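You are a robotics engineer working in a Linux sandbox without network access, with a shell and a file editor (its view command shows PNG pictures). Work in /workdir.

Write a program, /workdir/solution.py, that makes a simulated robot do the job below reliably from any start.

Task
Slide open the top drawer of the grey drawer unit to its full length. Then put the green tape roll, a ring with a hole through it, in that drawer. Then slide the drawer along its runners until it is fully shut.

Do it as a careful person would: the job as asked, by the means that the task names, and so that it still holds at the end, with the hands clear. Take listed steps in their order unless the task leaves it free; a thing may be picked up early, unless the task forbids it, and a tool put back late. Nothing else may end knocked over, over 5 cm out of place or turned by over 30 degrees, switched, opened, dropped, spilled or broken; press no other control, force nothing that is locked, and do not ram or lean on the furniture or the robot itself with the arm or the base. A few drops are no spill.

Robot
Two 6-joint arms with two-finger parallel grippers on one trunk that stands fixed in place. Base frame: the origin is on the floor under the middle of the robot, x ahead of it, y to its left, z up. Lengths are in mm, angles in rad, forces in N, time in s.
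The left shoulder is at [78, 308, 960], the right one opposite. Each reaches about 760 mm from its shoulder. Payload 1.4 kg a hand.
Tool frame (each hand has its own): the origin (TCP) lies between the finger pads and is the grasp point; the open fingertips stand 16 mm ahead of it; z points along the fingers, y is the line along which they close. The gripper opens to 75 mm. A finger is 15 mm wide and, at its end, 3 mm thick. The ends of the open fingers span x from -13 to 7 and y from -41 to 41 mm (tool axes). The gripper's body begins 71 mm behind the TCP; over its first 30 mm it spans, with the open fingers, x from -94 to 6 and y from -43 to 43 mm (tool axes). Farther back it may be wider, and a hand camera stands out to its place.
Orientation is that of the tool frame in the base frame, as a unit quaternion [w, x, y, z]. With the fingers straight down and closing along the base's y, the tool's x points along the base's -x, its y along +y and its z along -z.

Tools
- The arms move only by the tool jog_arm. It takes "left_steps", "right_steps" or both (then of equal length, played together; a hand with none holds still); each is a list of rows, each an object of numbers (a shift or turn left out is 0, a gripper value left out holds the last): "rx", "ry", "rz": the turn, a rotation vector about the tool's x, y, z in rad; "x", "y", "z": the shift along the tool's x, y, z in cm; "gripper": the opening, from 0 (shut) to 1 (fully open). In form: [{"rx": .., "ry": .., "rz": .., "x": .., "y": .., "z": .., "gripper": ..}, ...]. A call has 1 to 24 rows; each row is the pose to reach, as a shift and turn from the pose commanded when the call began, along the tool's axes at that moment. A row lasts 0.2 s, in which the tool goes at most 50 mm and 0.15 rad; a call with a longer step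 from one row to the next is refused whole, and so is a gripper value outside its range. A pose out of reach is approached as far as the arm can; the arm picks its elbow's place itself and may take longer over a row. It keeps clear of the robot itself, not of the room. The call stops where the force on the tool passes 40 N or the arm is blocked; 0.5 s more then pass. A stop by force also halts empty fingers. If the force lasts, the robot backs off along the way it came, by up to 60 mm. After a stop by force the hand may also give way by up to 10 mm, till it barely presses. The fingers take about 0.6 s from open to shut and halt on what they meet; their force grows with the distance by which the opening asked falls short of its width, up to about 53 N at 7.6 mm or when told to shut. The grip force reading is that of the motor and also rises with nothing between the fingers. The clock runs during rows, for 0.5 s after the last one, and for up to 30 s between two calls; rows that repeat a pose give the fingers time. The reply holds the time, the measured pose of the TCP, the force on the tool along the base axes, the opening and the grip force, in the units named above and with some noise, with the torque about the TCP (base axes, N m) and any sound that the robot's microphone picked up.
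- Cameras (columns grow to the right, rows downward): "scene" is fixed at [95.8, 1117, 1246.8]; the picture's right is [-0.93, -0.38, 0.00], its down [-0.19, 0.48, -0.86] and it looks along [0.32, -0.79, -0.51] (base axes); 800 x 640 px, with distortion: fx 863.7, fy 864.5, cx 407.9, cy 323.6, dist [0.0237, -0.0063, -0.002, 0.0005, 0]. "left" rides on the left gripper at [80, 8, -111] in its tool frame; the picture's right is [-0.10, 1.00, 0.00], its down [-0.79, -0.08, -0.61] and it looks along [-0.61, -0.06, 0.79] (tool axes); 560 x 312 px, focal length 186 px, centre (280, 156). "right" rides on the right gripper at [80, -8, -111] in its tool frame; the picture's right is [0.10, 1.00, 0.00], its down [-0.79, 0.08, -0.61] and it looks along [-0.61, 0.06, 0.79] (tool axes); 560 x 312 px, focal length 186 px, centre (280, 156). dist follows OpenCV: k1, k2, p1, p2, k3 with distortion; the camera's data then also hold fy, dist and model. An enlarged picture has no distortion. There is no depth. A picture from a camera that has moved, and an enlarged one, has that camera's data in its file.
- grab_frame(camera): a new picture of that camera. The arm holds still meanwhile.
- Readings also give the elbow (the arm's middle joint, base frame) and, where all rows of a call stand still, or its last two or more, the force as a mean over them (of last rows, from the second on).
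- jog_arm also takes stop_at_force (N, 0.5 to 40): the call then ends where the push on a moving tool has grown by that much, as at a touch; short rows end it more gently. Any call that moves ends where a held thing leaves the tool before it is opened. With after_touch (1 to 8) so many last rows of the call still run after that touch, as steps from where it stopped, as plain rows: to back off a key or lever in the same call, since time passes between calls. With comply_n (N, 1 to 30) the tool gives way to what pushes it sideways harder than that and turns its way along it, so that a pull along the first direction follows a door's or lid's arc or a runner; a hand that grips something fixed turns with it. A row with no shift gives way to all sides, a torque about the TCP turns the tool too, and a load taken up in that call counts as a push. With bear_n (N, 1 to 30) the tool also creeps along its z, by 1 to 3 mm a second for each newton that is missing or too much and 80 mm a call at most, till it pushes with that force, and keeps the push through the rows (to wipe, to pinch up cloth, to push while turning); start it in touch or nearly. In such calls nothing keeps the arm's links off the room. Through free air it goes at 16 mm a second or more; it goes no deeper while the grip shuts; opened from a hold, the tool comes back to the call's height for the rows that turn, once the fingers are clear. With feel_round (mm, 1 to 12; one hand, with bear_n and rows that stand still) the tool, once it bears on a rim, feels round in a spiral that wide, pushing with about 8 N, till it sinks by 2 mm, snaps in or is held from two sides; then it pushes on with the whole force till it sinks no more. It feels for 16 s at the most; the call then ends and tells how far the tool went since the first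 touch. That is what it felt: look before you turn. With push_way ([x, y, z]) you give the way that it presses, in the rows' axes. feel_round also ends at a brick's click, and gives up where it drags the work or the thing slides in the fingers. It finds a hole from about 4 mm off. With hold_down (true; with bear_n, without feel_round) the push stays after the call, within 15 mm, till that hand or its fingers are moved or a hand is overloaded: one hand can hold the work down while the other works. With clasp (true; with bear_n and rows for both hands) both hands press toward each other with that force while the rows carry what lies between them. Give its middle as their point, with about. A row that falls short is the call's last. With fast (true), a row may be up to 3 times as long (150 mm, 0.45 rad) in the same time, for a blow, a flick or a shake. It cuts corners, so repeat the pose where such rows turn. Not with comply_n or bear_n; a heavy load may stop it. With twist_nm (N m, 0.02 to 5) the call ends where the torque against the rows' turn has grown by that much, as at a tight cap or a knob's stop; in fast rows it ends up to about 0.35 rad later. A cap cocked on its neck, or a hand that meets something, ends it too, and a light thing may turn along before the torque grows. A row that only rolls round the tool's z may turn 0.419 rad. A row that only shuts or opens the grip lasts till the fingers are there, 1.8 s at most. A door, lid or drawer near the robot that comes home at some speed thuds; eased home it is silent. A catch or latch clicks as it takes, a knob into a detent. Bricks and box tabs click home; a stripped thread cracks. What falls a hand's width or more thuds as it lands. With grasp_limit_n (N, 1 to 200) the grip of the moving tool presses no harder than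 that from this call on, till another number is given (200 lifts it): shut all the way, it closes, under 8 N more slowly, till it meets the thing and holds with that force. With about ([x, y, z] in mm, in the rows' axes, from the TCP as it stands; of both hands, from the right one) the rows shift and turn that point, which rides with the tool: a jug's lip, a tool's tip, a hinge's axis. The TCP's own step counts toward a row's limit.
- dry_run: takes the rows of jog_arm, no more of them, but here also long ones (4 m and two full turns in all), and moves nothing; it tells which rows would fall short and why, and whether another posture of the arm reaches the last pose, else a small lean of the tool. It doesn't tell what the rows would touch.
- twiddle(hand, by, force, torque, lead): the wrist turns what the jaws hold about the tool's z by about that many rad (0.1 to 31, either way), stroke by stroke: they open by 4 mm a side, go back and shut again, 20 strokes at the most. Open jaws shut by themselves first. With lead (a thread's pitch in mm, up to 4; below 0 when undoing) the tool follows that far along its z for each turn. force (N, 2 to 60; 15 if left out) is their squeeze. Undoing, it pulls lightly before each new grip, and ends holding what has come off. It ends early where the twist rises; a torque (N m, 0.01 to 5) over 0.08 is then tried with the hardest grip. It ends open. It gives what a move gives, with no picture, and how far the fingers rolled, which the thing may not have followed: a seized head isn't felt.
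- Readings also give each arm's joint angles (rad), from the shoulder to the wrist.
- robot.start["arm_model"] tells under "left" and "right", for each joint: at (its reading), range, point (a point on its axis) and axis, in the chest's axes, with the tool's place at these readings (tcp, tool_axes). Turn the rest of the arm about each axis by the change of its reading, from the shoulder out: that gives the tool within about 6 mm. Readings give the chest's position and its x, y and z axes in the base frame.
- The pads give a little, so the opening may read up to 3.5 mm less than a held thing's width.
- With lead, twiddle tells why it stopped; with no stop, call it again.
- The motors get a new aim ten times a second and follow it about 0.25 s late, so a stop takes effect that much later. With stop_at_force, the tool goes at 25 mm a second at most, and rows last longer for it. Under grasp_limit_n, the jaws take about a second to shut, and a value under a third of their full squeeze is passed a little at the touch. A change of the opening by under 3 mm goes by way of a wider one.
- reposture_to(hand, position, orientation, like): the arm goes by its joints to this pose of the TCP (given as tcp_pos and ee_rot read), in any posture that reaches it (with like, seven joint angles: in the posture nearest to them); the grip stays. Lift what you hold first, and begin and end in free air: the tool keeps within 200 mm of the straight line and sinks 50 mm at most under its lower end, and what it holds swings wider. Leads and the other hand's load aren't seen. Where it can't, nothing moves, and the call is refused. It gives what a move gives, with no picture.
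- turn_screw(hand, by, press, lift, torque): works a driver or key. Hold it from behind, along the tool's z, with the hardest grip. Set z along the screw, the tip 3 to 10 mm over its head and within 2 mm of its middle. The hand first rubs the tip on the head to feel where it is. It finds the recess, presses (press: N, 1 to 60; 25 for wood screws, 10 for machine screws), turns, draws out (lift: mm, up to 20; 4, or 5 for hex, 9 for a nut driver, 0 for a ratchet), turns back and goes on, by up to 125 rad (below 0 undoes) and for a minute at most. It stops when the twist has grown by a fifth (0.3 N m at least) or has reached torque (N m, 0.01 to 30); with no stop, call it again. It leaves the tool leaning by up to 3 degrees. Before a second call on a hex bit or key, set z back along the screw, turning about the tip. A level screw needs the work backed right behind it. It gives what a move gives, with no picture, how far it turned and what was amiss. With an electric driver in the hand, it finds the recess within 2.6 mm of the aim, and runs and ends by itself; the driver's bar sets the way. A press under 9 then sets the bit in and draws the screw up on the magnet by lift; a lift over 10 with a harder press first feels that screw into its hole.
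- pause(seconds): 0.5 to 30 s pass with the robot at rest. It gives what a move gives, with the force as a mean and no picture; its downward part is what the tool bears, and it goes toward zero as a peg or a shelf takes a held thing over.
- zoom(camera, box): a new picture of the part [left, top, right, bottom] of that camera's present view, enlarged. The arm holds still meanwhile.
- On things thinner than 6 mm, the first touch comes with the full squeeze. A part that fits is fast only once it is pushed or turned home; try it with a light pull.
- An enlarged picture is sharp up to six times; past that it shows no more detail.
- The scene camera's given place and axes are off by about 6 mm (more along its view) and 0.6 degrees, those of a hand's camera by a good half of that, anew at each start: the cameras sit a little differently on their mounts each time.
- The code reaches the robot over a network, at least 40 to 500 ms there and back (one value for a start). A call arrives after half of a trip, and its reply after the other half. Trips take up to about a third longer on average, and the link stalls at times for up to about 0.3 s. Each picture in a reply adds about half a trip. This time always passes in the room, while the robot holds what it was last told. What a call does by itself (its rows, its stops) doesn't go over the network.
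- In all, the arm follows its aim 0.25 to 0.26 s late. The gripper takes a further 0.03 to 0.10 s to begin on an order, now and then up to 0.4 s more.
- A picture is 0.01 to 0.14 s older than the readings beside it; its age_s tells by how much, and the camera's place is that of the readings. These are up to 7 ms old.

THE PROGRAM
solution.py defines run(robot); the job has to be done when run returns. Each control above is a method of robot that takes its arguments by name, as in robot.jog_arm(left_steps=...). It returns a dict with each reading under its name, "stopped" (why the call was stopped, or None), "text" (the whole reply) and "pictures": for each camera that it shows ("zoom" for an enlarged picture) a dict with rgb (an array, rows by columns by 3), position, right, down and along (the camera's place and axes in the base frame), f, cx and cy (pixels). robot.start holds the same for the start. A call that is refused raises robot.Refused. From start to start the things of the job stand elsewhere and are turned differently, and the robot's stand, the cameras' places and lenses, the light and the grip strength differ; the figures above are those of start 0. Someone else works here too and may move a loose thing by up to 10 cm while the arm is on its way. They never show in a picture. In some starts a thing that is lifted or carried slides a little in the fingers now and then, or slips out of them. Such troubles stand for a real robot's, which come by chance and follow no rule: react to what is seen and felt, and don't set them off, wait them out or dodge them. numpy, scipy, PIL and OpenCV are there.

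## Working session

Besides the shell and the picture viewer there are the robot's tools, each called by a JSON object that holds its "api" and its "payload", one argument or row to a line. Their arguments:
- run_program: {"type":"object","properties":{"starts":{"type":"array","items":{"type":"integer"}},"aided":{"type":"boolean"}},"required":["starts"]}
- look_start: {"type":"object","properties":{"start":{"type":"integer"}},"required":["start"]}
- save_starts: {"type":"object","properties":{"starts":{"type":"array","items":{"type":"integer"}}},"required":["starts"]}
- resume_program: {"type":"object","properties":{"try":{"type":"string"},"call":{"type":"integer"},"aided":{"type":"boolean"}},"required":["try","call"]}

Start 0 reads:
t: 0.0
left_tcp_pos: [346.5, 438.1, 807.3]
left_ee_rot: [-0.005, -0.002, 1.0, 0.001]
left_contact_force: [-0.7, -0.3, -0.2]
left_wrist_torque: [0.02, -0.01, 0.03]
left_gripper_width: 75.0
left_grip_force: 0.1
left_joint angles: [-0.393, 0.524, 0.0, 1.883, 0.744, 1.578, -0.389]
left_elbow: [202.2, 358.4, 1189.5]
right_tcp_pos: [270.1, 36.5, 886.0]
right_ee_rot: [0.003, -0.003, 1.0, -0.001]
right_contact_force: [-0.2, -0.1, -0.1]
right_wrist_torque: [0.03, -0.01, 0.0]
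right_gripper_width: 74.9
right_grip_force: 0.0
right_joint angles: [0.927, 0.621, 0.0, 1.381, 1.138, 1.576, 0.922]
right_elbow: [164.8, -159.1, 1173.8]
chest position: [0.2, 0.0, 960.0]
chest axes: [[1.0, 0.0004, 0.0], [-0.0004, 1.0, 0.0], [0.0, 0.0, 1.0]]
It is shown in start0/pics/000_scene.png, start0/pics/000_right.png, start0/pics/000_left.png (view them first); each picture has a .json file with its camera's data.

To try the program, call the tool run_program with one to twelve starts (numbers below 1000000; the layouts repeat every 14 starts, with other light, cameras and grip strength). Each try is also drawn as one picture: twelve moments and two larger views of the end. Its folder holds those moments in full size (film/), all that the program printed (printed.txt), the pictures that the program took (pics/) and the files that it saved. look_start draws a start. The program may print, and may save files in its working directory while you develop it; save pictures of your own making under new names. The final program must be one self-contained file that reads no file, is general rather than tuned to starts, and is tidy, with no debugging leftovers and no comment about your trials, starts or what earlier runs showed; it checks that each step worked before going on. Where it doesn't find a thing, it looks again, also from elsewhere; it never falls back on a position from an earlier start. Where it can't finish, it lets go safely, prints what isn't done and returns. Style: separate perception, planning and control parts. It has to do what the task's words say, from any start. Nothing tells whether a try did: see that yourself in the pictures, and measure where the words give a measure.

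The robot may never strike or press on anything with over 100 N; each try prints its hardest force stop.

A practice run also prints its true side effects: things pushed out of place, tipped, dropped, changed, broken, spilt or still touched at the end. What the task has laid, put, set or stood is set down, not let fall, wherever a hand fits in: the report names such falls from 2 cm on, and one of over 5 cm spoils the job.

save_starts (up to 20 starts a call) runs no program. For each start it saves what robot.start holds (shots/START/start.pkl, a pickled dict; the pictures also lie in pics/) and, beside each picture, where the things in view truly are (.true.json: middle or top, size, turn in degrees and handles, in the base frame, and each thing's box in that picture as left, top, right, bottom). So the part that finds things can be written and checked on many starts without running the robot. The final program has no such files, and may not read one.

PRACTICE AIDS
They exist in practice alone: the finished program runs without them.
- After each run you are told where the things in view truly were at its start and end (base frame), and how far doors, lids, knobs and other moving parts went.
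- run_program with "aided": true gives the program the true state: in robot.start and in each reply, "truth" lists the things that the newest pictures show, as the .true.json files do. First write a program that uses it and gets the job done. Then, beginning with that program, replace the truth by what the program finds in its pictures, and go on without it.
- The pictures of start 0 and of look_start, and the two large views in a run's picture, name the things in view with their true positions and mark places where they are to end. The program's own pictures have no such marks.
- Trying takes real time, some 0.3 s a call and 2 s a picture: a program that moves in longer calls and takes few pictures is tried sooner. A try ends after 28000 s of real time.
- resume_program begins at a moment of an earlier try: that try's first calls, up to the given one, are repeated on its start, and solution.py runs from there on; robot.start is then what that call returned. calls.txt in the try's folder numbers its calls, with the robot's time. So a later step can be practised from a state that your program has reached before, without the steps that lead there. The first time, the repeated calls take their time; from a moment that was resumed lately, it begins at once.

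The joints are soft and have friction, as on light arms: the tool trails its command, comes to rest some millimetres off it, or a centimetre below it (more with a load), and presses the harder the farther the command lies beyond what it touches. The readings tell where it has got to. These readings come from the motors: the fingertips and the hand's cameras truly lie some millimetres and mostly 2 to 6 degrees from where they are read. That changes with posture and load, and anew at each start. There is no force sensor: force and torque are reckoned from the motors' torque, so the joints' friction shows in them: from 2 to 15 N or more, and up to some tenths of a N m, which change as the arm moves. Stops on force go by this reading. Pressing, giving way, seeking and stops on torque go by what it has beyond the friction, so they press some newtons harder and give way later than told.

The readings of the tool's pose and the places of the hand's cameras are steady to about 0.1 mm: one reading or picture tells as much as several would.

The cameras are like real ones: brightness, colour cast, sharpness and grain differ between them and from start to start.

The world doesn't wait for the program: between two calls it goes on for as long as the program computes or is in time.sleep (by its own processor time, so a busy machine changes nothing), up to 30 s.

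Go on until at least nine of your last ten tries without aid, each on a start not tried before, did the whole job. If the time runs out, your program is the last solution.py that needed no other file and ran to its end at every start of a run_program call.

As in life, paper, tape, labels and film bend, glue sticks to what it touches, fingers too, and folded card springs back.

```bash
cd /workdir; ls -laR . | head -50; cat start0/pics/*.json; nproc; free -g; python3 -c "import cv2, scipy, numpy; print(cv2.__version__, scipy.__version__, numpy.__version__)"; python3 --version; pip list 2>/dev/null
```

```text
.:
total 16
drwxr-xr-x  4 agent agent 4096 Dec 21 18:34 .
drwxr-xr-x 22 root  root  4096 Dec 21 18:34 ..
drwxr-xr-x  2 agent agent 4096 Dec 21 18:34 pics
drwxr-xr-x  3 agent agent 4096 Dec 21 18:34 start0

./pics:
total 8
drwxr-xr-x 2 agent agent 4096 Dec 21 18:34 .
drwxr-xr-x 4 agent agent 4096 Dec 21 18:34 ..

./start0:
total 12
drwxr-xr-x 3 agent agent 4096 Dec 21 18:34 .
drwxr-xr-x 4 agent agent 4096 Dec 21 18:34 ..
drwxr-xr-x 2 agent agent 4096 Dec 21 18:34 pics

./start0/pics:
total 976
drwxr-xr-x 2 agent agent   4096 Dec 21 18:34 .
drwxr-xr-x 3 agent agent   4096 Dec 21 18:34 ..
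-rw-r--r-- 1 agent agent    196 Jan  1  1970 000_left.json
-rw-r--r-- 1 agent agent 211447 Jan  1  1970 000_left.png
-rw-r--r-- 1 agent agent    194 Jan  1  1970 000_right.json
-rw-r--r-- 1 agent agent 196864 Jan  1  1970 000_right.png
-rw-r--r-- 1 agent agent    274 Jan  1  1970 000_scene.json
-rw-r--r-- 1 agent agent 562587 Jan  1  1970 000_scene.png
{"position": [267.2, 445.8, 918.9], "right": [0.0935, 0.9957, -0.0001], "down": [0.7933, -0.0745, 0.6042], "along": [0.6015, -0.0565, -0.7968], "f": 186.1, "cx": 280.0, "cy": 156.0, "age_s": 0.05}{"position": [188.8, 28.5, 996.8], "right": [-0.1026, 0.9947, -0.0041], "down": [0.7826, 0.0832, 0.6169], "along": [0.6141, 0.0601, -0.787], "f": 186.1, "cx": 280.0, "cy": 156.0, "age_s": 0.042}{"position": [95.8, 1117.0, 1246.8], "right": [-0.926, -0.3774, 0.0], "down": [-0.1939, 0.4759, -0.8579], "along": [0.3238, -0.7944, -0.5139], "f": 863.7, "cx": 407.9, "cy": 323.6, "fy": 864.5, "dist": [0.0237, -0.0063, -0.002, 0.0005, 0], "model": "radial", "age_s": 0.025}2
               total        used        free      shared  buff/cache   available
Mem:               3           0           3           0           0           3
Swap:              0           0           0
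4.12.0 1.16.1 2.3.5
Python 3.13.15
```

View /workdir/start0/pics/000_scene.png

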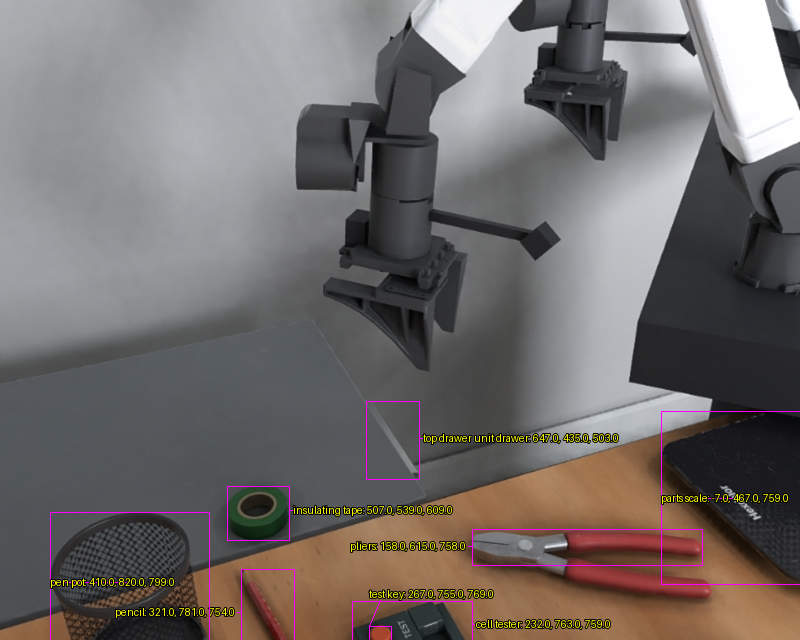

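View /workdir/start0/pics/000_right.png

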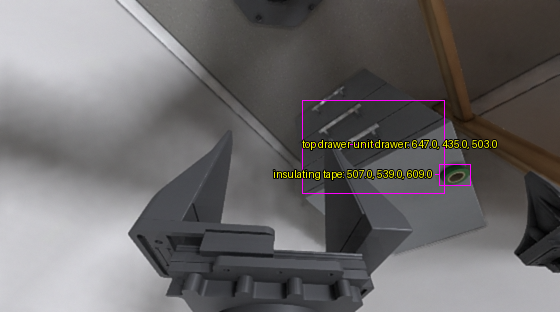

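View /workdir/start0/pics/000_left.png

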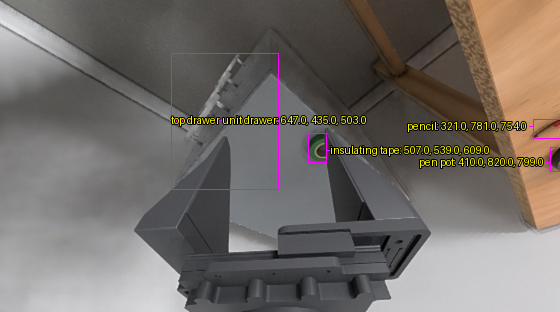

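{"api": "save_starts", "payload": {
  "starts": [0,1,2,3,4,5,6,7,8,9,10,11,12,13]
}}

```text
shots/0: start.pkl, pics/000_scene.true.json, pics/000_right.true.json, pics/000_left.true.json
shots/1: start.pkl, pics/000_scene.true.json, pics/000_right.true.json, pics/000_left.true.json
shots/2: start.pkl, pics/000_scene.true.json, pics/000_right.true.json, pics/000_left.true.json
shots/3: start.pkl, pics/000_scene.true.json, pics/000_right.true.json, pics/000_left.true.json
shots/4: start.pkl, pics/000_scene.true.json, pics/000_right.true.json, pics/000_left.true.json
shots/5: start.pkl, pics/000_scene.true.json, pics/000_right.true.json, pics/000_left.true.json
shots/6: start.pkl, pics/000_scene.true.json, pics/000_right.true.json, pics/000_left.true.json
shots/7: start.pkl, pics/000_scene.true.json, pics/000_right.true.json, pics/000_left.true.json
shots/8: start.pkl, pics/000_scene.true.json, pics/000_right.true.json, pics/000_left.true.json
shots/9: start.pkl, pics/000_scene.true.json, pics/000_right.true.json, pics/000_left.true.json
shots/10: start.pkl, pics/000_scene.true.json, pics/000_right.true.json, pics/000_left.true.json
shots/11: start.pkl, pics/000_scene.true.json, pics/000_right.true.json, pics/000_left.true.json
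shots/12: start.pkl, pics/000_scene.true.json, pics/000_right.true.json, pics/000_left.true.json
shots/13: start.pkl, pics/000_scene.true.json, pics/000_right.true.json, pics/000_left.true.json
```

```bash
cd /workdir; ls shots/0 shots/0/pics; cat shots/0/pics/*.true.json; python3 -c "
import pickle
d=pickle.load(open('shots/0/start.pkl','rb'))
for k,v in d.items():
    if k=='pictures':
        for c,p in v.items(): print(c,{a:(b if a!='rgb' else b.shape) for a,b in p.items()})
    else: print(k,repr(v))
"
```

```text
shots/0:
pics
start.pkl

shots/0/pics:
000_left.json
000_left.png
000_left.true.json
000_right.json
000_right.png
000_right.true.json
000_scene.json
000_scene.png
000_scene.true.json
{"time_s": 0.0, "things": [{"name": "top drawer unit drawer", "centre": [647.0, 435.0, 503.0], "handles": [[476.0, 265.0, 516.0]], "moves": "slides", "axis": [-0.71, -0.71, 0.0], "now": 0.0, "shut_open": [0.0, 455.0], "box": [171, 53, 278, 189]}, {"name": "insulating tape", "centre": [507.0, 539.0, 609.0], "size": [62.0, 62.0, 19.0], "yaw": -120.0, "tilt": 0, "foot_top_z": [600.0, 619.0], "box": [308, 133, 326, 162]}, {"name": "pliers", "centre": [158.0, 615.0, 758.0], "size": [173.0, 40.0, 16.0], "yaw": 15.0, "tilt": 1, "foot_top_z": [748.0, 767.0], "handles": [[117.0, 612.0, 757.0]]}, {"name": "test key", "centre": [267.0, 755.0, 769.0], "handles": [[267.0, 755.0, 771.0]], "moves": "slides", "axis": [0.0, 0.0, -1.0], "now": -0.0, "shut_open": [0.0, 2.0]}, {"name": "cell tester", "centre": [232.0, 763.0, 759.0], "size": [90.0, 68.0, 18.0], "yaw": -45.0, "tilt": 0, "foot_top_z": [750.0, 768.0]}, {"name": "pencil", "centre": [321.0, 781.0, 754.0], "size": [172.0, 8.0, 8.0], "yaw": -37.0, "tilt": 0, "foot_top_z": [750.0, 758.0], "box": [533, 119, 560, 138]}, {"name": "parts scale",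 "centre": [-7.0, 467.0, 759.0], "size": [170.0, 220.0, 18.0], "yaw": -45.0, "tilt": 0, "foot_top_z": [750.0, 768.0]}, {"name": "pen pot", "centre": [410.0, 820.0, 799.0], "size": [80.0, 80.0, 98.0], "yaw": -45.0, "tilt": 0, "foot_top_z": [750.0, 848.0], "box": [550, 147, 560, 171]}]}{"time_s": 0.0, "things": [{"name": "top drawer unit drawer", "centre": [647.0, 435.0, 503.0], "handles": [[476.0, 265.0, 516.0]], "moves": "slides", "axis": [-0.71, -0.71, 0.0], "now": 0.0, "shut_open": [0.0, 455.0], "box": [302, 100, 444, 193]}, {"name": "insulating tape", "centre": [507.0, 539.0, 609.0], "size": [62.0, 62.0, 19.0], "yaw": -120.0, "tilt": 0, "foot_top_z": [600.0, 619.0], "box": [439, 164, 470, 185]}, {"name": "pliers", "centre": [158.0, 615.0, 758.0], "size": [173.0, 40.0, 16.0], "yaw": 15.0, "tilt": 1, "foot_top_z": [748.0, 767.0], "handles": [[117.0, 612.0, 757.0]]}, {"name": "test key", "centre": [267.0, 755.0, 769.0], "handles": [[267.0, 755.0, 771.0]], "moves": "slides", "axis": [0.0, 0.0, -1.0], "now": -0.0, "shut_open": [0.0, 2.0]}, {"name": "cell tester", "centre": [232.0, 763.0, 759.0], "size": [90.0, 68.0, 18.0], "yaw": -45.0, "tilt": 0, "foot_top_z": [750.0, 768.0]}, {"name": "pencil", "centre": [321.0, 781.0, 754.0], "size": [172.0, 8.0, 8.0], "yaw": -37.0, "tilt": 0, "foot_top_z": [750.0, 758.0]}, {"name": "parts scale", "centre": [-7.0, 467.0, 759.0], "size": [170.0, 220.0, 18.0], "yaw": -45.0, "tilt": 0, "foot_top_z": [750.0, 768.0]}, {"name": "pen pot", "centre": [410.0, 820.0, 799.0], "size": [80.0, 80.0, 98.0], "yaw": -45.0, "tilt": 0, "foot_top_z": [750.0, 848.0]}]}{"time_s": 0.0, "things": [{"name": "top drawer unit drawer", "centre": [647.0, 435.0, 503.0], "handles": [[476.0, 265.0, 516.0]], "moves": "slides", "axis": [-0.71, -0.71, 0.0], "now": 0.0, "shut_open":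 [0.0, 455.0], "box": [366, 401, 419, 479]}, {"name": "insulating tape", "centre": [507.0, 539.0, 609.0], "size": [62.0, 62.0, 19.0], "yaw": -120.0, "tilt": 0, "foot_top_z": [600.0, 619.0], "box": [227, 486, 289, 540]}, {"name": "pliers", "centre": [158.0, 615.0, 758.0], "size": [173.0, 40.0, 16.0], "yaw": 15.0, "tilt": 1, "foot_top_z": [748.0, 767.0], "handles": [[117.0, 612.0, 757.0]], "box": [472, 529, 702, 565]}, {"name": "test key", "centre": [267.0, 755.0, 769.0], "handles": [[267.0, 755.0, 771.0]], "moves": "slides", "axis": [0.0, 0.0, -1.0], "now": -0.0, "shut_open": [0.0, 2.0], "box": [369, 626, 391, 645]}, {"name": "cell tester", "centre": [232.0, 763.0, 759.0], "size": [90.0, 68.0, 18.0], "yaw": -45.0, "tilt": 0, "foot_top_z": [750.0, 768.0], "box": [352, 601, 472, 651]}, {"name": "pencil", "centre": [321.0, 781.0, 754.0], "size": [172.0, 8.0, 8.0], "yaw": -37.0, "tilt": 0, "foot_top_z": [750.0, 758.0], "box": [241, 569, 294, 651]}, {"name": "parts scale", "centre": [-7.0, 467.0, 759.0], "size": [170.0, 220.0, 18.0], "yaw": -45.0, "tilt": 0, "foot_top_z": [750.0, 768.0], "box": [661, 411, 819, 584]}, {"name": "pen pot", "centre": [410.0, 820.0, 799.0], "size": [80.0, 80.0, 98.0], "yaw": -45.0, "tilt": 0, "foot_top_z": [750.0, 848.0], "box": [50, 512, 209, 652]}]}stopped None
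text 't: 0.0\nleft_tcp_pos: [346.5, 438.1, 807.3]\nleft_ee_rot: [-0.005, -0.002, 1.0, 0.001]\nleft_contact_force: [-0.7, -0.3, -0.2]\nleft_wrist_torque: [0.02, -0.01, 0.03]\nleft_gripper_width: 75.0\nleft_grip_force: 0.1\nleft_joint angles: [-0.393, 0.524, 0.0, 1.883, 0.744, 1.578, -0.389]\nleft_elbow: [202.2, 358.4, 1189.5]\nright_tcp_pos: [270.1, 36.5, 886.0]\nright_ee_rot: [0.003, -0.003, 1.0, -0.001]\nright_contact_force: [-0.2, -0.1, -0.1]\nright_wrist_torque: [0.03, -0.01, 0.0]\nright_gripper_width: 74.9\nright_grip_force: 0.0\nright_joint angles: [0.927, 0.621, 0.0, 1.381, 1.138, 1.576, 0.922]\nright_elbow: [164.8, -159.1, 1173.8]\nchest position: [0.2, 0.0, 960.0]\nchest axes: [[1.0, 0.0004, 0.0], [-0.0004, 1.0, 0.0], [0.0, 0.0, 1.0]]'
t 0.0
left_tcp_pos [346.5, 438.1, 807.3]
left_ee_rot [-0.005, -0.002, 1.0, 0.001]
left_contact_force [-0.7, -0.3, -0.2]
left_wrist_torque [0.02, -0.01, 0.03]
left_gripper_width 75.0
left_grip_force 0.1
left_joint angles [-0.393, 0.524, 0.0, 1.883, 0.744, 1.578, -0.389]
left_elbow [202.2, 358.4, 1189.5]
right_tcp_pos [270.1, 36.5, 886.0]
right_ee_rot [0.003, -0.003, 1.0, -0.001]
right_contact_force [-0.2, -0.1, -0.1]
right_wrist_torque [0.03, -0.01, 0.0]
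right_gripper_width 74.9
right_grip_force 0.0
right_joint angles [0.927, 0.621, 0.0, 1.381, 1.138, 1.576, 0.922]
right_elbow [164.8, -159.1, 1173.8]
chest position [0.2, 0.0, 960.0]
chest axes [[1.0, 0.0004, 0.0], [-0.0004, 1.0, 0.0], [0.0, 0.0, 1.0]]
scene {'position': array([  95.8, 1117. , 1246.8]), 'right': array([-0.926 , -0.3774,  0.    ]), 'down': array([-0.1939,  0.4759, -0.8579]), 'along': array([ 0.3238, -0.7944, -0.5139]), 'f': 863.7, 'cx': 407.9, 'cy': 323.6, 'fy': 864.5, 'dist': array([ 0.0237, -0.0063, -0.002 ,  0.0005,  0.    ]), 'model': 'radial', 'age_s': 0.025, 'rgb': (640, 800, 3)}
right {'position': array([188.8,  28.5, 996.8]), 'right': array([-0.1026,  0.9947, -0.0041]), 'down': array([0.7826, 0.0832, 0.6169]), 'along': array([ 0.6141,  0.0601, -0.787 ]), 'f': 186.1, 'cx': 280.0, 'cy': 156.0, 'age_s': 0.042, 'rgb': (312, 560, 3)}
left {'position': array([267.2, 445.8, 918.9]), 'right': array([ 9.350e-02,  9.957e-01, -1.000e-04]), 'down': array([ 0.7933, -0.0745,  0.6042]), 'along': array([ 0.6015, -0.0565, -0.7968]), 'f': 186.1, 'cx': 280.0, 'cy': 156.0, 'age_s': 0.05, 'rgb': (312, 560, 3)}
arm_model {'left': {'at': [-0.39322, 0.52308, 0.0, 1.88391, 0.74438, 1.57708, -0.38921], 'range': [[-2.58309, 3.01942], [-1.53589, 2.05949], [0.0, 0.0], [0.03491, 3.05433], [-1.53589, 1.53589], [0.03491, 3.10669], [-2.05949, 2.05949]], 'point': [[60.0, 300.0, -40.9], [78.5, 307.6, 0.0], [78.5, 307.6, 0.0], [200.3, 358.2, 228.7], [393.1, 438.2, 87.1], [428.9, 453.0, 12.7], [392.1, 438.0, -22.2]], 'axis': [[0.0, 0.0, -1.0], [-0.3832, 0.9237, 0.0], [0.0, 0.0, 0.0], [-0.3832, 0.9237, 0.0], [-0.3832, 0.9237, 0.0], [0.9236, 0.3831, -0.0097], [0.0113, -0.0021, 0.9999]], 'slides': [False, False, False, False, False, False, False], 'tcp': [346.6, 438.1, -152.7], 'tool_axes':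 [[-0.9999, -0.004, 0.0113], [-0.004, 1.0, 0.0021], [-0.0113, 0.0021, -0.9999]]}, 'right': {'at': [0.92625, 0.62221, 0.0, 1.37968, 1.1383, 1.57638, 0.92101], 'range': [[-2.58309, 3.01942], [-1.53589, 2.05949], [0.0, 0.0], [0.03491, 3.05433], [-1.53589, 1.53589], [0.03491, 3.10669], [-2.05949, 2.05949]], 'point': [[60.0, -300.0, -40.9], [72.0, -284.0, 0.0], [72.0, -284.0, 0.0], [164.4, -161.0, 214.5], [313.3, 36.9, 166.7], [337.1, 68.6, 92.7], [313.5, 36.9, 57.4]], 'axis': [[0.0, 0.0, 1.0], [-0.7994, 0.6009, 0.0], [0.0, 0.0, 0.0], [-0.7994, 0.6009, 0.0], [-0.7994, 0.6009, 0.0], [-0.6009, -0.7994, -0.0014], [0.0053, -0.0022, -1.0]], 'slides': [False, False, False, False, False, False, False], 'tcp': [270.2, 36.4, -73.9], 'tool_axes': [[-1.0, -0.0051, -0.0053], [-0.0051, 1.0, -0.0023], [0.0053, -0.0022, -1.0]]}}
```

```bash
cd /workdir; mkdir -p dev; cat > dev/sheet.py <<'E'
import pickle,sys,numpy as np,cv2
def sheet(ids,out):
    rows=[]
    for i in ids:
        d=pickle.load(open(f'shots/{i}/start.pkl','rb'))
        P=d['pictures']
        s=cv2.resize(P['scene']['rgb'],(390,312),interpolation=cv2.INTER_AREA)
        r=np.hstack([s,P['left']['rgb'],P['right']['rgb']]).copy()
        cv2.putText(r,str(i),(5,25),0,0.9,(255,255,0),2)
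        rows.append(r)
    cv2.imwrite(out,np.vstack(rows)[:,:,::-1])
sheet([0,1,2,3,4],'dev/s0.png');sheet([5,6,7,8,9],'dev/s1.png');sheet([10,11,12,13],'dev/s2.png')
E
python3 dev/sheet.py
```

```text
(no output)
```

View /workdir/dev/s0.png

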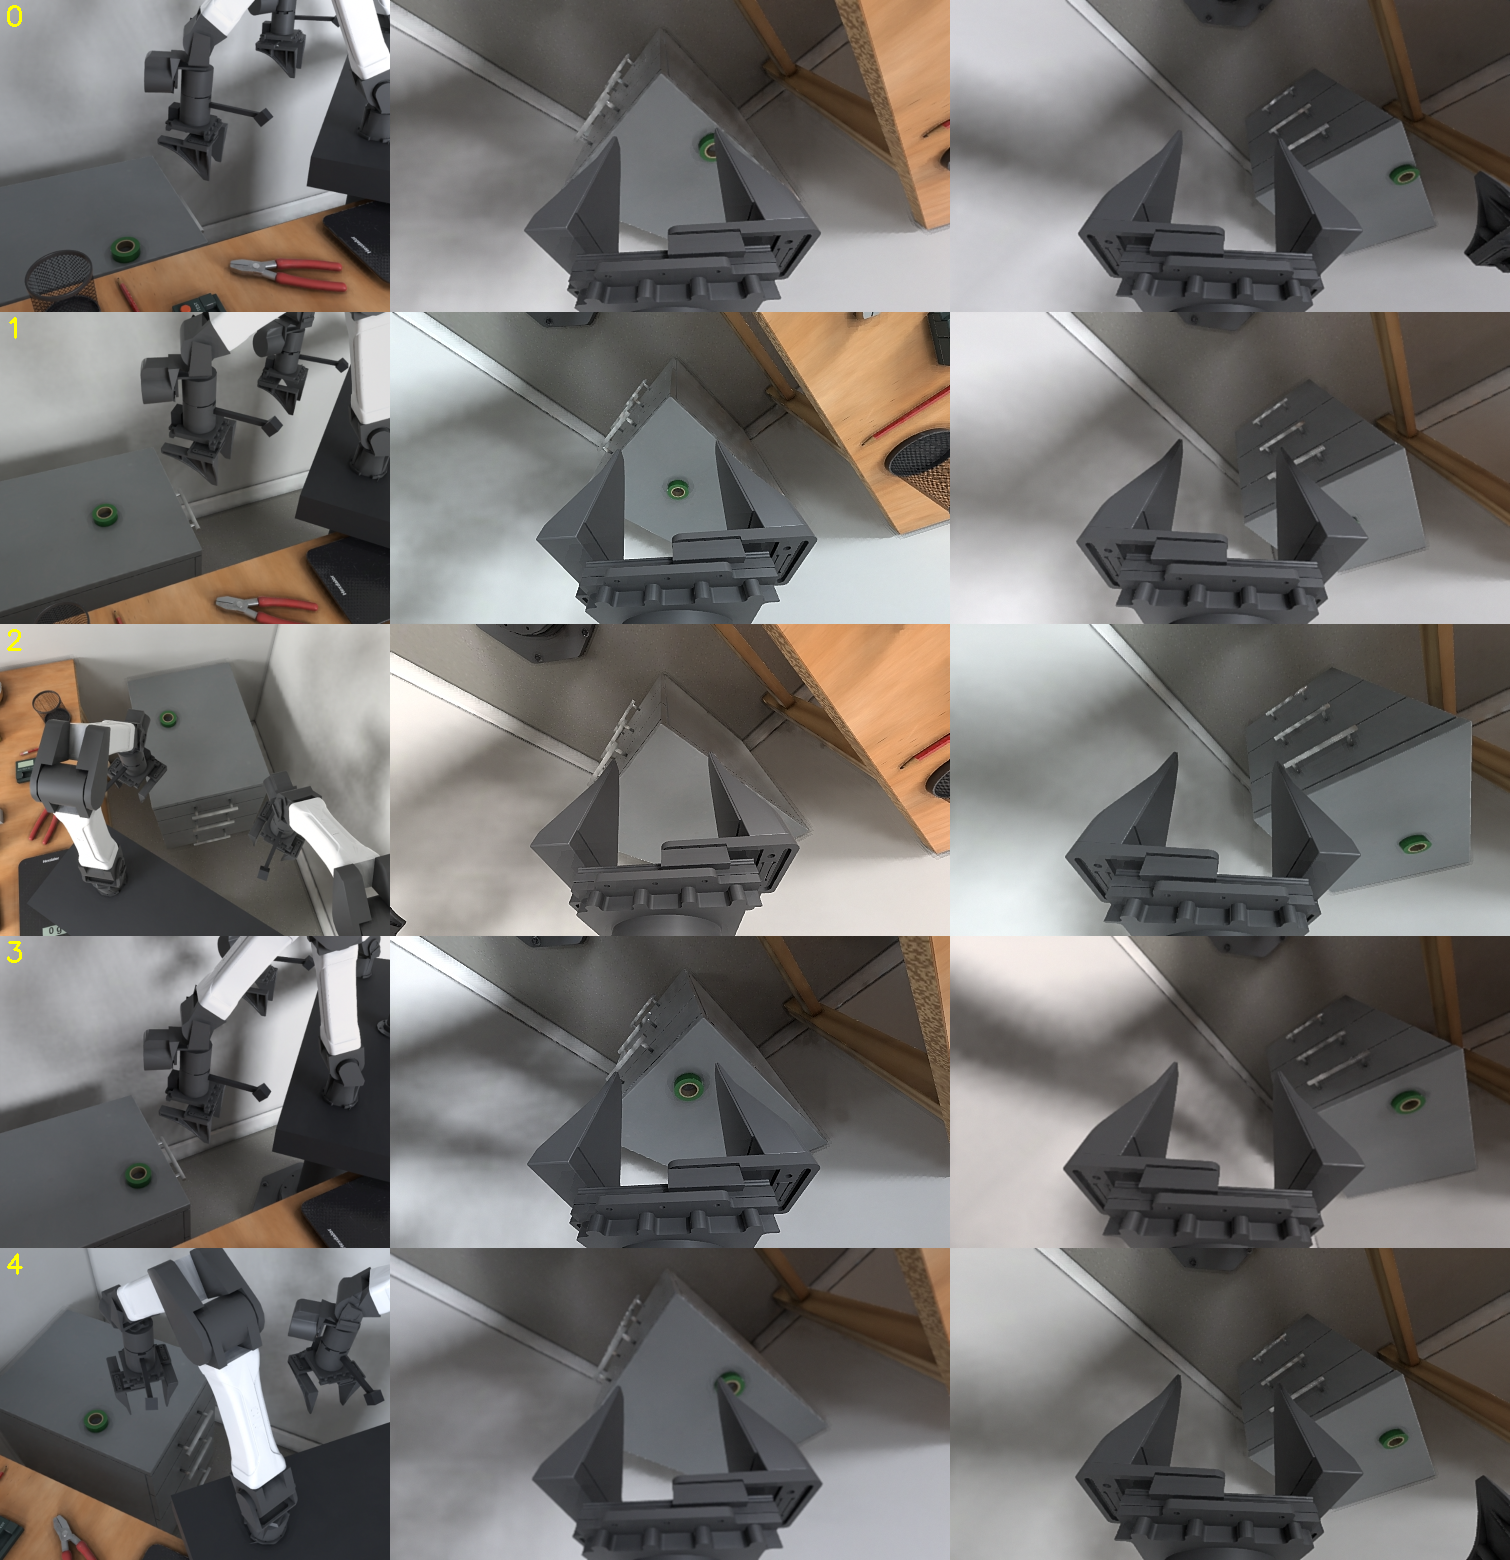

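View /workdir/dev/s1.png

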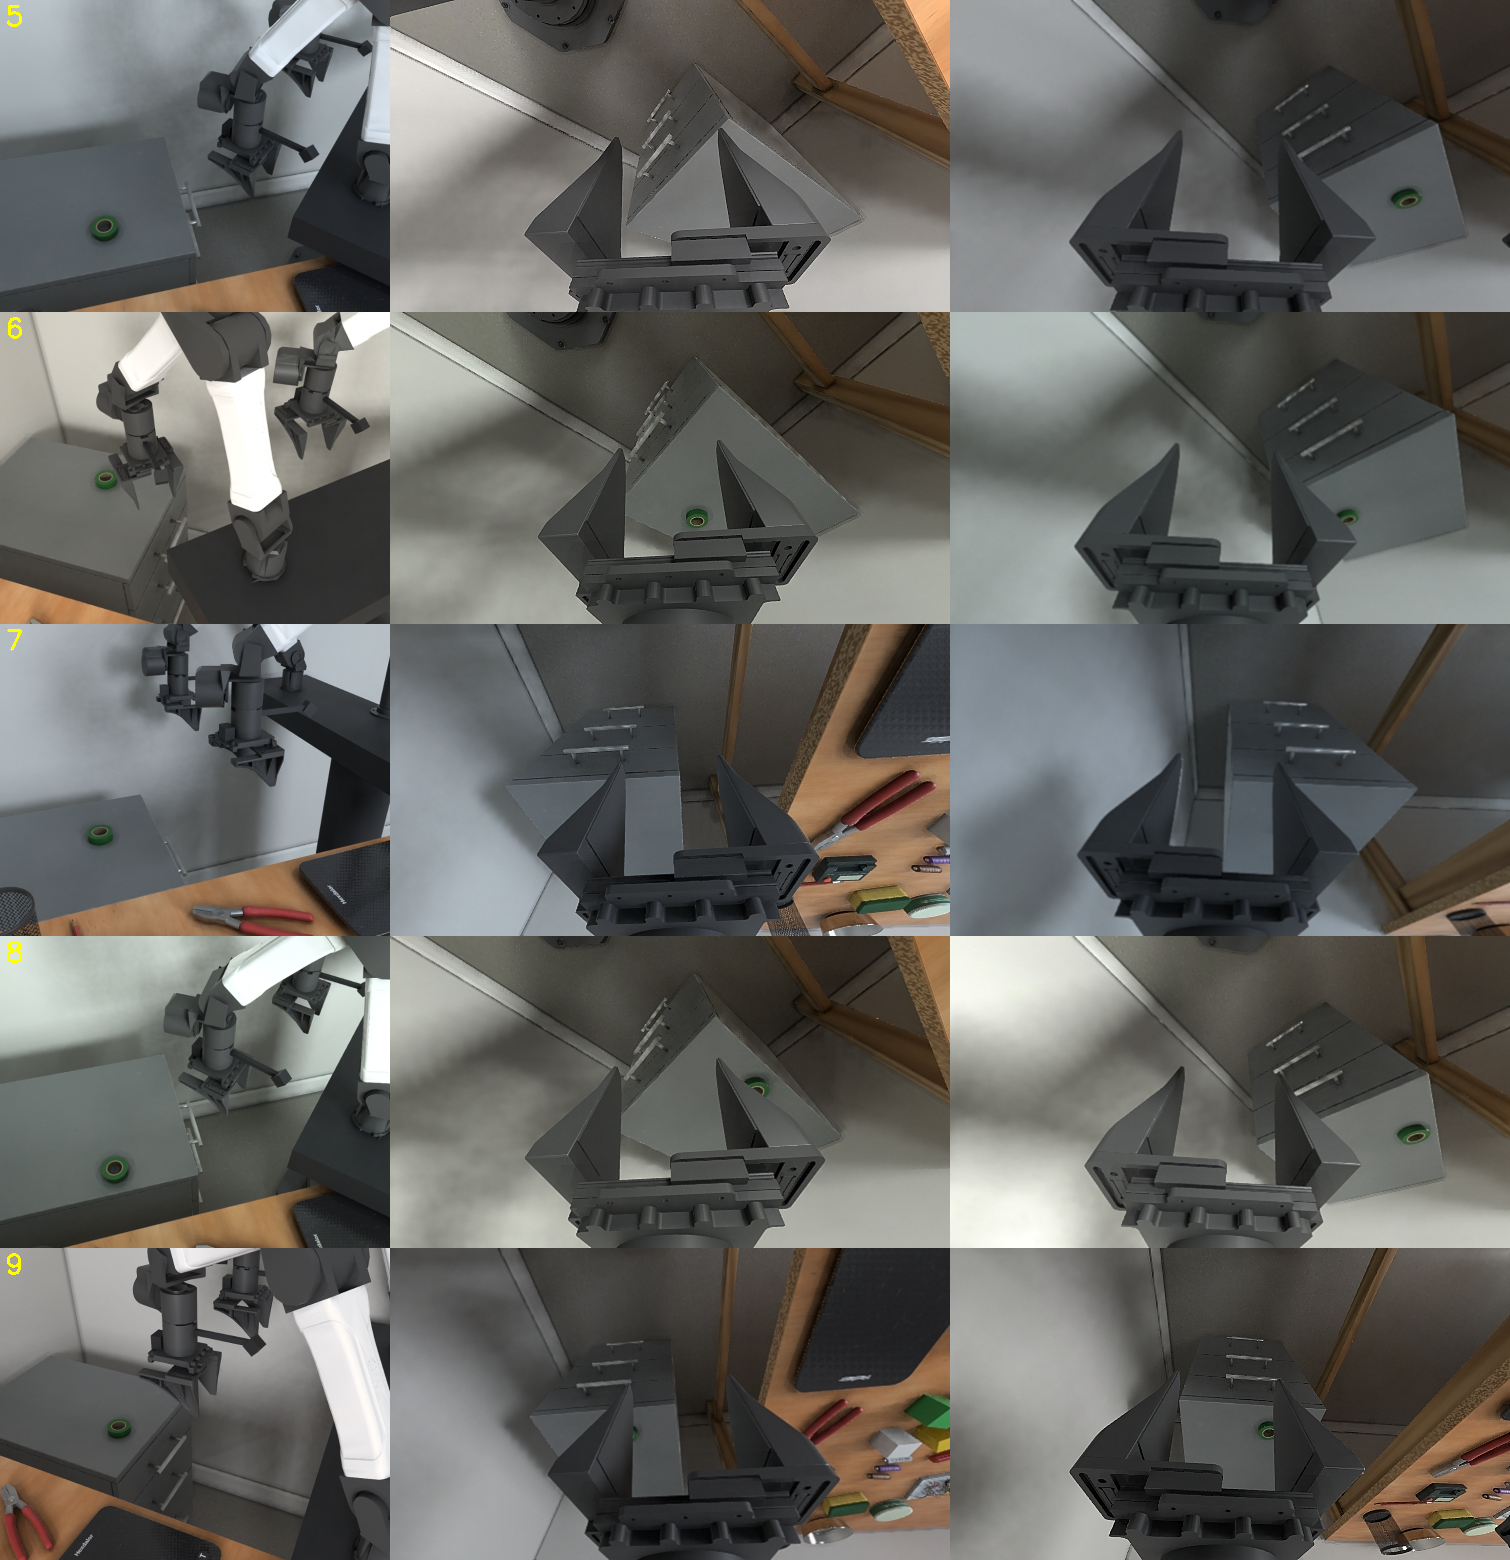

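View /workdir/dev/s2.png

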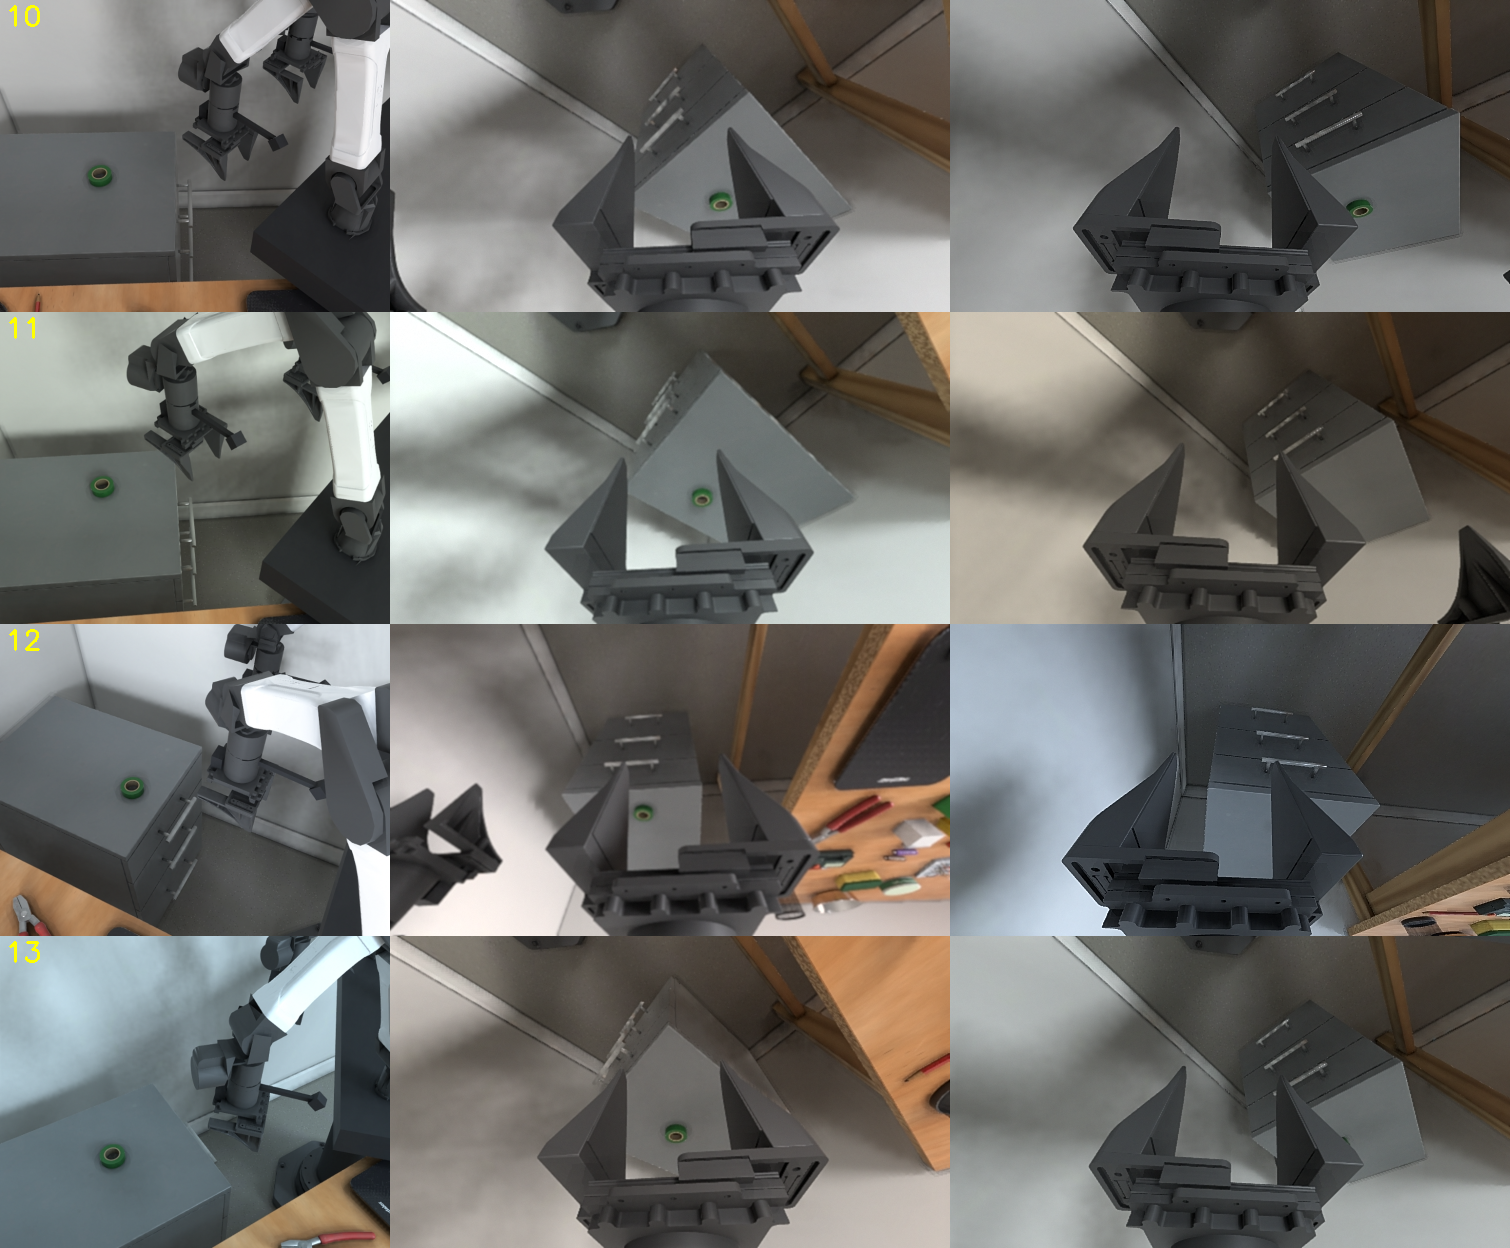

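```bash
cd /workdir; cat > dev/lst.py <<'E'
import pickle,json,sys,numpy as np
for i in map(int,sys.argv[1:]):
    d=pickle.load(open(f'shots/{i}/start.pkl','rb'))
    T={}
    for c in ('scene','left','right'):
        for t in json.load(open(f'shots/{i}/pics/000_{c}.true.json'))['things']: T[t['name']]=t
    print('==',i,'L',d['left_tcp_pos'],d['left_ee_rot'],'R',d['right_tcp_pos'],d['right_ee_rot'],'chest',d['chest position'],'scene',d['pictures']['scene']['position'])
    for n,t in T.items():
        if 'drawer' in n or 'tape' in n: print('   ',{k:v for k,v in t.items() if k!='box'})
    print('    others',[(n,t['centre']) for n,t in T.items() if not('drawer' in n or 'tape' in n)])
E
python3 dev/lst.py 0 1 2 3 4 5 6 7 8 9 10 11 12 13
```

```text
== 0 L [346.5, 438.1, 807.3] [-0.005, -0.002, 1.0, 0.001] R [270.1, 36.5, 886.0] [0.003, -0.003, 1.0, -0.001] chest [0.2, 0.0, 960.0] scene [  95.8 1117.  1246.8]
    {'name': 'top drawer unit drawer', 'centre': [647.0, 435.0, 503.0], 'handles': [[476.0, 265.0, 516.0]], 'moves': 'slides', 'axis': [-0.71, -0.71, 0.0], 'now': 0.0, 'shut_open': [0.0, 455.0]}
    {'name': 'insulating tape', 'centre': [507.0, 539.0, 609.0], 'size': [62.0, 62.0, 19.0], 'yaw': -120.0, 'tilt': 0, 'foot_top_z': [600.0, 619.0]}
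    others [('pliers', [158.0, 615.0, 758.0]), ('test key', [267.0, 755.0, 769.0]), ('cell tester', [232.0, 763.0, 759.0]), ('pencil', [321.0, 781.0, 754.0]), ('parts scale', [-7.0, 467.0, 759.0]), ('pen pot', [410.0, 820.0, 799.0])]
== 1 L [313.7, 452.2, 889.9] [0.002, -0.004, 1.0, 0.005] R [267.2, 47.4, 814.1] [-0.003, -0.002, 1.0, 0.001] chest [-0.1, -0.0, 960.0] scene [ 111.  1006.4 1414.1]
    {'name': 'top drawer unit drawer', 'centre': [647.0, 435.0, 503.0], 'handles': [[477.0, 264.0, 516.0]], 'moves': 'slides', 'axis': [-0.71, -0.71, 0.0], 'now': 0.0, 'shut_open': [0.0, 455.0]}
    {'name': 'insulating tape', 'centre': [622.0, 450.0, 609.0], 'size': [62.0, 62.0, 19.0], 'yaw': 59.0, 'tilt': 0, 'foot_top_z': [600.0, 619.0]}
    others [('pliers', [158.0, 615.0, 758.0]), ('parts scale', [-7.0, 467.0, 759.0]), ('cell tester', [233.0, 763.0, 759.0]), ('pencil', [322.0, 781.0, 754.0]), ('pen pot', [410.0, 820.0, 799.0])]
== 2 L [276.0, 412.0, 815.6] [-0.001, -0.003, 1.0, 0.004] R [333.0, 18.0, 796.9] [0.003, -0.003, 1.0, 0.0] chest [0.0, -0.0, 960.2] scene [  53.9   55.4 1694.1]
    {'name': 'top drawer unit drawer', 'centre': [611.0, 400.0, 503.0], 'handles': [[441.0, 229.0, 516.0]], 'moves': 'slides', 'axis': [-0.71, -0.71, 0.0], 'now': 0.0, 'shut_open': [0.0, 455.0]}
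    {'name': 'insulating tape', 'centre': [639.0, 550.0, 609.0], 'size': [62.0, 62.0, 19.0], 'yaw': -12.0, 'tilt': 0, 'foot_top_z': [600.0, 619.0]}
    others [('pliers', [123.0, 580.0, 758.0]), ('parts scale', [-43.0, 431.0, 759.0]), ('cell tester', [197.0, 728.0, 759.0]), ('pencil', [286.0, 746.0, 754.0]), ('pen pot', [374.0, 785.0, 799.0]), ('small cube', [28.0, 714.0, 770.0])]
== 3 L [291.6, 414.7, 812.7] [-0.005, -0.002, 1.0, -0.002] R [272.6, 12.0, 880.0] [0.003, -0.002, 1.0, 0.0] chest [-0.2, -0.0, 959.8] scene [ 114.5 1003.  1431.3]
    {'name': 'top drawer unit drawer', 'centre': [611.0, 470.0, 503.0], 'handles': [[441.0, 300.0, 516.0]], 'moves': 'slides', 'axis': [-0.71, -0.71, 0.0], 'now': 0.0, 'shut_open': [0.0, 455.0]}
    {'name': 'insulating tape', 'centre': [463.0, 450.0, 609.0], 'size': [62.0, 62.0, 19.0], 'yaw': -106.0, 'tilt': 0, 'foot_top_z': [600.0, 619.0]}
    others [('parts scale', [-42.0, 502.0, 759.0])]
== 4 L [382.1, 409.4, 839.9] [-0.007, 0.004, 1.0, 0.002] R [266.8, 49.4, 829.2] [-0.002, -0.002, 1.0, 0.003] chest [0.0, -0.1, 960.2] scene [-146.2  491.3 1539.5]
    {'name': 'top drawer unit drawer', 'centre': [647.0, 435.0, 503.0], 'handles': [[477.0, 264.0, 516.0]], 'moves': 'slides', 'axis': [-0.71, -0.71, 0.0], 'now': 0.0, 'shut_open': [0.0, 455.0]}
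    {'name': 'insulating tape', 'centre': [549.0, 534.0, 609.0], 'size': [62.0, 62.0, 19.0], 'yaw': -94.0, 'tilt': 0, 'foot_top_z': [600.0, 619.0]}
    others [('pliers', [158.0, 615.0, 758.0]), ('pencil', [322.0, 781.0, 754.0]), ('cell tester', [233.0, 763.0, 759.0]), ('parts scale', [-7.0, 467.0, 759.0])]
== 5 L [262.6, 341.0, 810.1] [0.004, 0.004, 1.0, 0.004] R [272.3, 19.9, 854.8] [0.003, -0.002, 1.0, -0.001] chest [0.1, -0.2, 960.0] scene [  67.9  912.3 1453.4]
    {'name': 'top drawer unit drawer', 'centre': [647.0, 435.0, 503.0], 'handles': [[477.0, 264.0, 516.0]], 'moves': 'slides', 'axis': [-0.71, -0.71, 0.0], 'now': 0.0, 'shut_open': [0.0, 455.0]}
    {'name': 'insulating tape', 'centre': [575.0, 506.0, 609.0], 'size': [62.0, 62.0, 19.0], 'yaw': 61.0, 'tilt': 0, 'foot_top_z': [600.0, 619.0]}
    others [('parts scale', [-7.0, 467.0, 759.0])]
== 6 L [306.8, 396.1, 843.0] [0.002, 0.005, 1.0, 0.004] R [272.7, 9.2, 854.5] [0.002, -0.002, 1.0, -0.002] chest [-0.0, -0.0, 960.0] scene [-266.7  591.7 1434.1]
    {'name': 'top drawer unit drawer', 'centre': [611.0, 470.0, 503.0], 'handles': [[441.0, 300.0, 516.0]], 'moves': 'slides', 'axis': [-0.71, -0.71, 0.0], 'now': 0.0, 'shut_open': [0.0, 455.0]}
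    {'name': 'insulating tape', 'centre': [670.0, 414.0, 609.0], 'size': [62.0, 62.0, 19.0], 'yaw': 161.0, 'tilt': 0, 'foot_top_z': [600.0, 619.0]}
    others [('pliers', [123.0, 650.0, 758.0])]
== 7 L [392.1, 145.5, 837.3] [0.003, 0.002, 1.0, 0.003] R [392.2, -278.9, 797.8] [0.003, 0.0, 1.0, 0.004] chest [0.0, 0.0, 960.0] scene [ 777.2  812.7 1216.5]
    {'name': 'top drawer unit drawer', 'centre': [765.0, -50.0, 503.0], 'handles': [[524.0, -50.0, 516.0]], 'moves': 'slides', 'axis': [-1.0, 0.0, 0.0], 'now': 0.0, 'shut_open': [0.0, 455.0]}
    {'name': 'insulating tape', 'centre': [707.0, -76.0, 609.0], 'size': [62.0, 62.0, 19.0], 'yaw': -124.0, 'tilt': 0, 'foot_top_z': [600.0, 619.0]}
    others [('parts scale tare button', [239.0, 380.0, 769.0]), ('parts scale', [325.0, 435.0, 759.0]), ('pliers', [547.0, 423.0, 758.0])]
== 8 L [313.0, 366.2, 844.2] [0.001, 0.004, 1.0, 0.002] R [270.3, 25.5, 817.6] [-0.003, -0.002, 1.0, 0.003] chest [0.2, 0.0, 959.9] scene [  93.   861.  1501.8]
    {'name': 'top drawer unit drawer', 'centre': [647.0, 435.0, 503.0], 'handles': [[477.0, 264.0, 516.0]], 'moves': 'slides', 'axis': [-0.71, -0.71, 0.0], 'now': 0.0, 'shut_open': [0.0, 455.0]}
    {'name': 'insulating tape', 'centre': [531.0, 535.0, 609.0], 'size': [62.0, 62.0, 19.0], 'yaw': 87.0, 'tilt': 0, 'foot_top_z': [600.0, 619.0]}
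    others [('pliers', [158.0, 615.0, 758.0]), ('parts scale', [-7.0, 467.0, 759.0]), ('pencil', [322.0, 781.0, 754.0])]
== 9 L [378.5, 114.1, 900.0] [0.005, 0.002, 1.0, 0.0] R [375.8, -192.1, 901.0] [0.001, 0.001, 1.0, 0.004] chest [-0.1, 0.0, 959.9] scene [ 131.8  681.9 1320.1]
    {'name': 'top drawer unit drawer', 'centre': [815.0, -100.0, 503.0], 'handles': [[574.0, -100.0, 516.0]], 'moves': 'slides', 'axis': [-1.0, 0.0, 0.0], 'now': 0.0, 'shut_open': [0.0, 455.0]}
    {'name': 'insulating tape', 'centre': [702.0, -43.0, 609.0], 'size': [62.0, 62.0, 19.0], 'yaw': -52.0, 'tilt': 0, 'foot_top_z': [600.0, 619.0]}
    others [('parts scale tare button', [289.0, 330.0, 769.0]), ('parts scale', [375.0, 385.0, 759.0]), ('pliers', [597.0, 373.0, 758.0])]
== 10 L [304.6, 304.4, 821.8] [0.001, 0.004, 1.0, -0.002] R [333.6, 1.1, 834.1] [0.001, -0.002, 1.0, -0.002] chest [0.1, -0.1, 960.1] scene [ -50.4  796.7 1444. ]
    {'name': 'top drawer unit drawer', 'centre': [647.0, 435.0, 503.0], 'handles': [[477.0, 264.0, 516.0]], 'moves': 'slides', 'axis': [-0.71, -0.71, 0.0], 'now': 0.0, 'shut_open': [0.0, 455.0]}
    {'name': 'insulating tape', 'centre': [662.0, 417.0, 609.0], 'size': [62.0, 62.0, 19.0], 'yaw': 89.0, 'tilt': 0, 'foot_top_z': [600.0, 619.0]}
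    others [('parts scale', [-7.0, 467.0, 759.0])]
== 11 L [360.1, 354.8, 900.8] [0.002, 0.005, 1.0, 0.005] R [269.8, 28.6, 898.4] [-0.004, -0.003, 1.0, 0.002] chest [0.1, 0.1, 960.1] scene [4.0000e-01 7.8560e+02 1.4836e+03]
    {'name': 'top drawer unit drawer', 'centre': [647.0, 435.0, 503.0], 'handles': [[477.0, 264.0, 516.0]], 'moves': 'slides', 'axis': [-0.71, -0.71, 0.0], 'now': 0.0, 'shut_open': [0.0, 455.0]}
    {'name': 'insulating tape', 'centre': [695.0, 385.0, 609.0], 'size': [62.0, 62.0, 19.0], 'yaw': -132.0, 'tilt': 0, 'foot_top_z': [600.0, 619.0]}
    others [('parts scale', [-7.0, 467.0, 759.0])]
== 12 L [330.5, 49.6, 883.3] [0.003, 0.003, 1.0, 0.0] R [403.7, -285.4, 804.8] [-0.002, 0.0, 1.0, 0.003] chest [-0.2, -0.0, 960.0] scene [ 215.6  493.5 1495.6]
    {'name': 'top drawer unit drawer', 'centre': [815.0, -100.0, 503.0], 'handles': [[574.0, -100.0, 516.0]], 'moves': 'slides', 'axis': [-1.0, 0.0, 0.0], 'now': 0.0, 'shut_open': [0.0, 455.0]}
    {'name': 'insulating tape', 'centre': [708.0, -76.0, 609.0], 'size': [62.0, 62.0, 19.0], 'yaw': 62.0, 'tilt': 0, 'foot_top_z': [600.0, 619.0]}
    others [('parts scale tare button', [289.0, 330.0, 769.0]), ('parts scale', [375.0, 385.0, 759.0]), ('pliers', [597.0, 373.0, 758.0])]
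== 13 L [312.1, 451.1, 831.9] [0.002, -0.002, 1.0, 0.003] R [269.4, 19.8, 842.0] [-0.004, -0.002, 1.0, -0.002] chest [-0.0, 0.0, 960.0] scene [ 305.3 1006.3 1476.3]
    {'name': 'top drawer unit drawer', 'centre': [647.0, 435.0, 503.0], 'handles': [[477.0, 264.0, 516.0]], 'moves': 'slides', 'axis': [-0.71, -0.71, 0.0], 'now': 0.0, 'shut_open': [0.0, 455.0]}
    {'name': 'insulating tape', 'centre': [663.0, 432.0, 609.0], 'size': [62.0, 62.0, 19.0], 'yaw': 146.0, 'tilt': 0, 'foot_top_z': [600.0, 619.0]}
    others [('pliers', [158.0, 615.0, 758.0]), ('parts scale', [-7.0, 467.0, 759.0]), ('pencil', [322.0, 781.0, 754.0]), ('pen pot', [410.0, 820.0, 799.0])]
```

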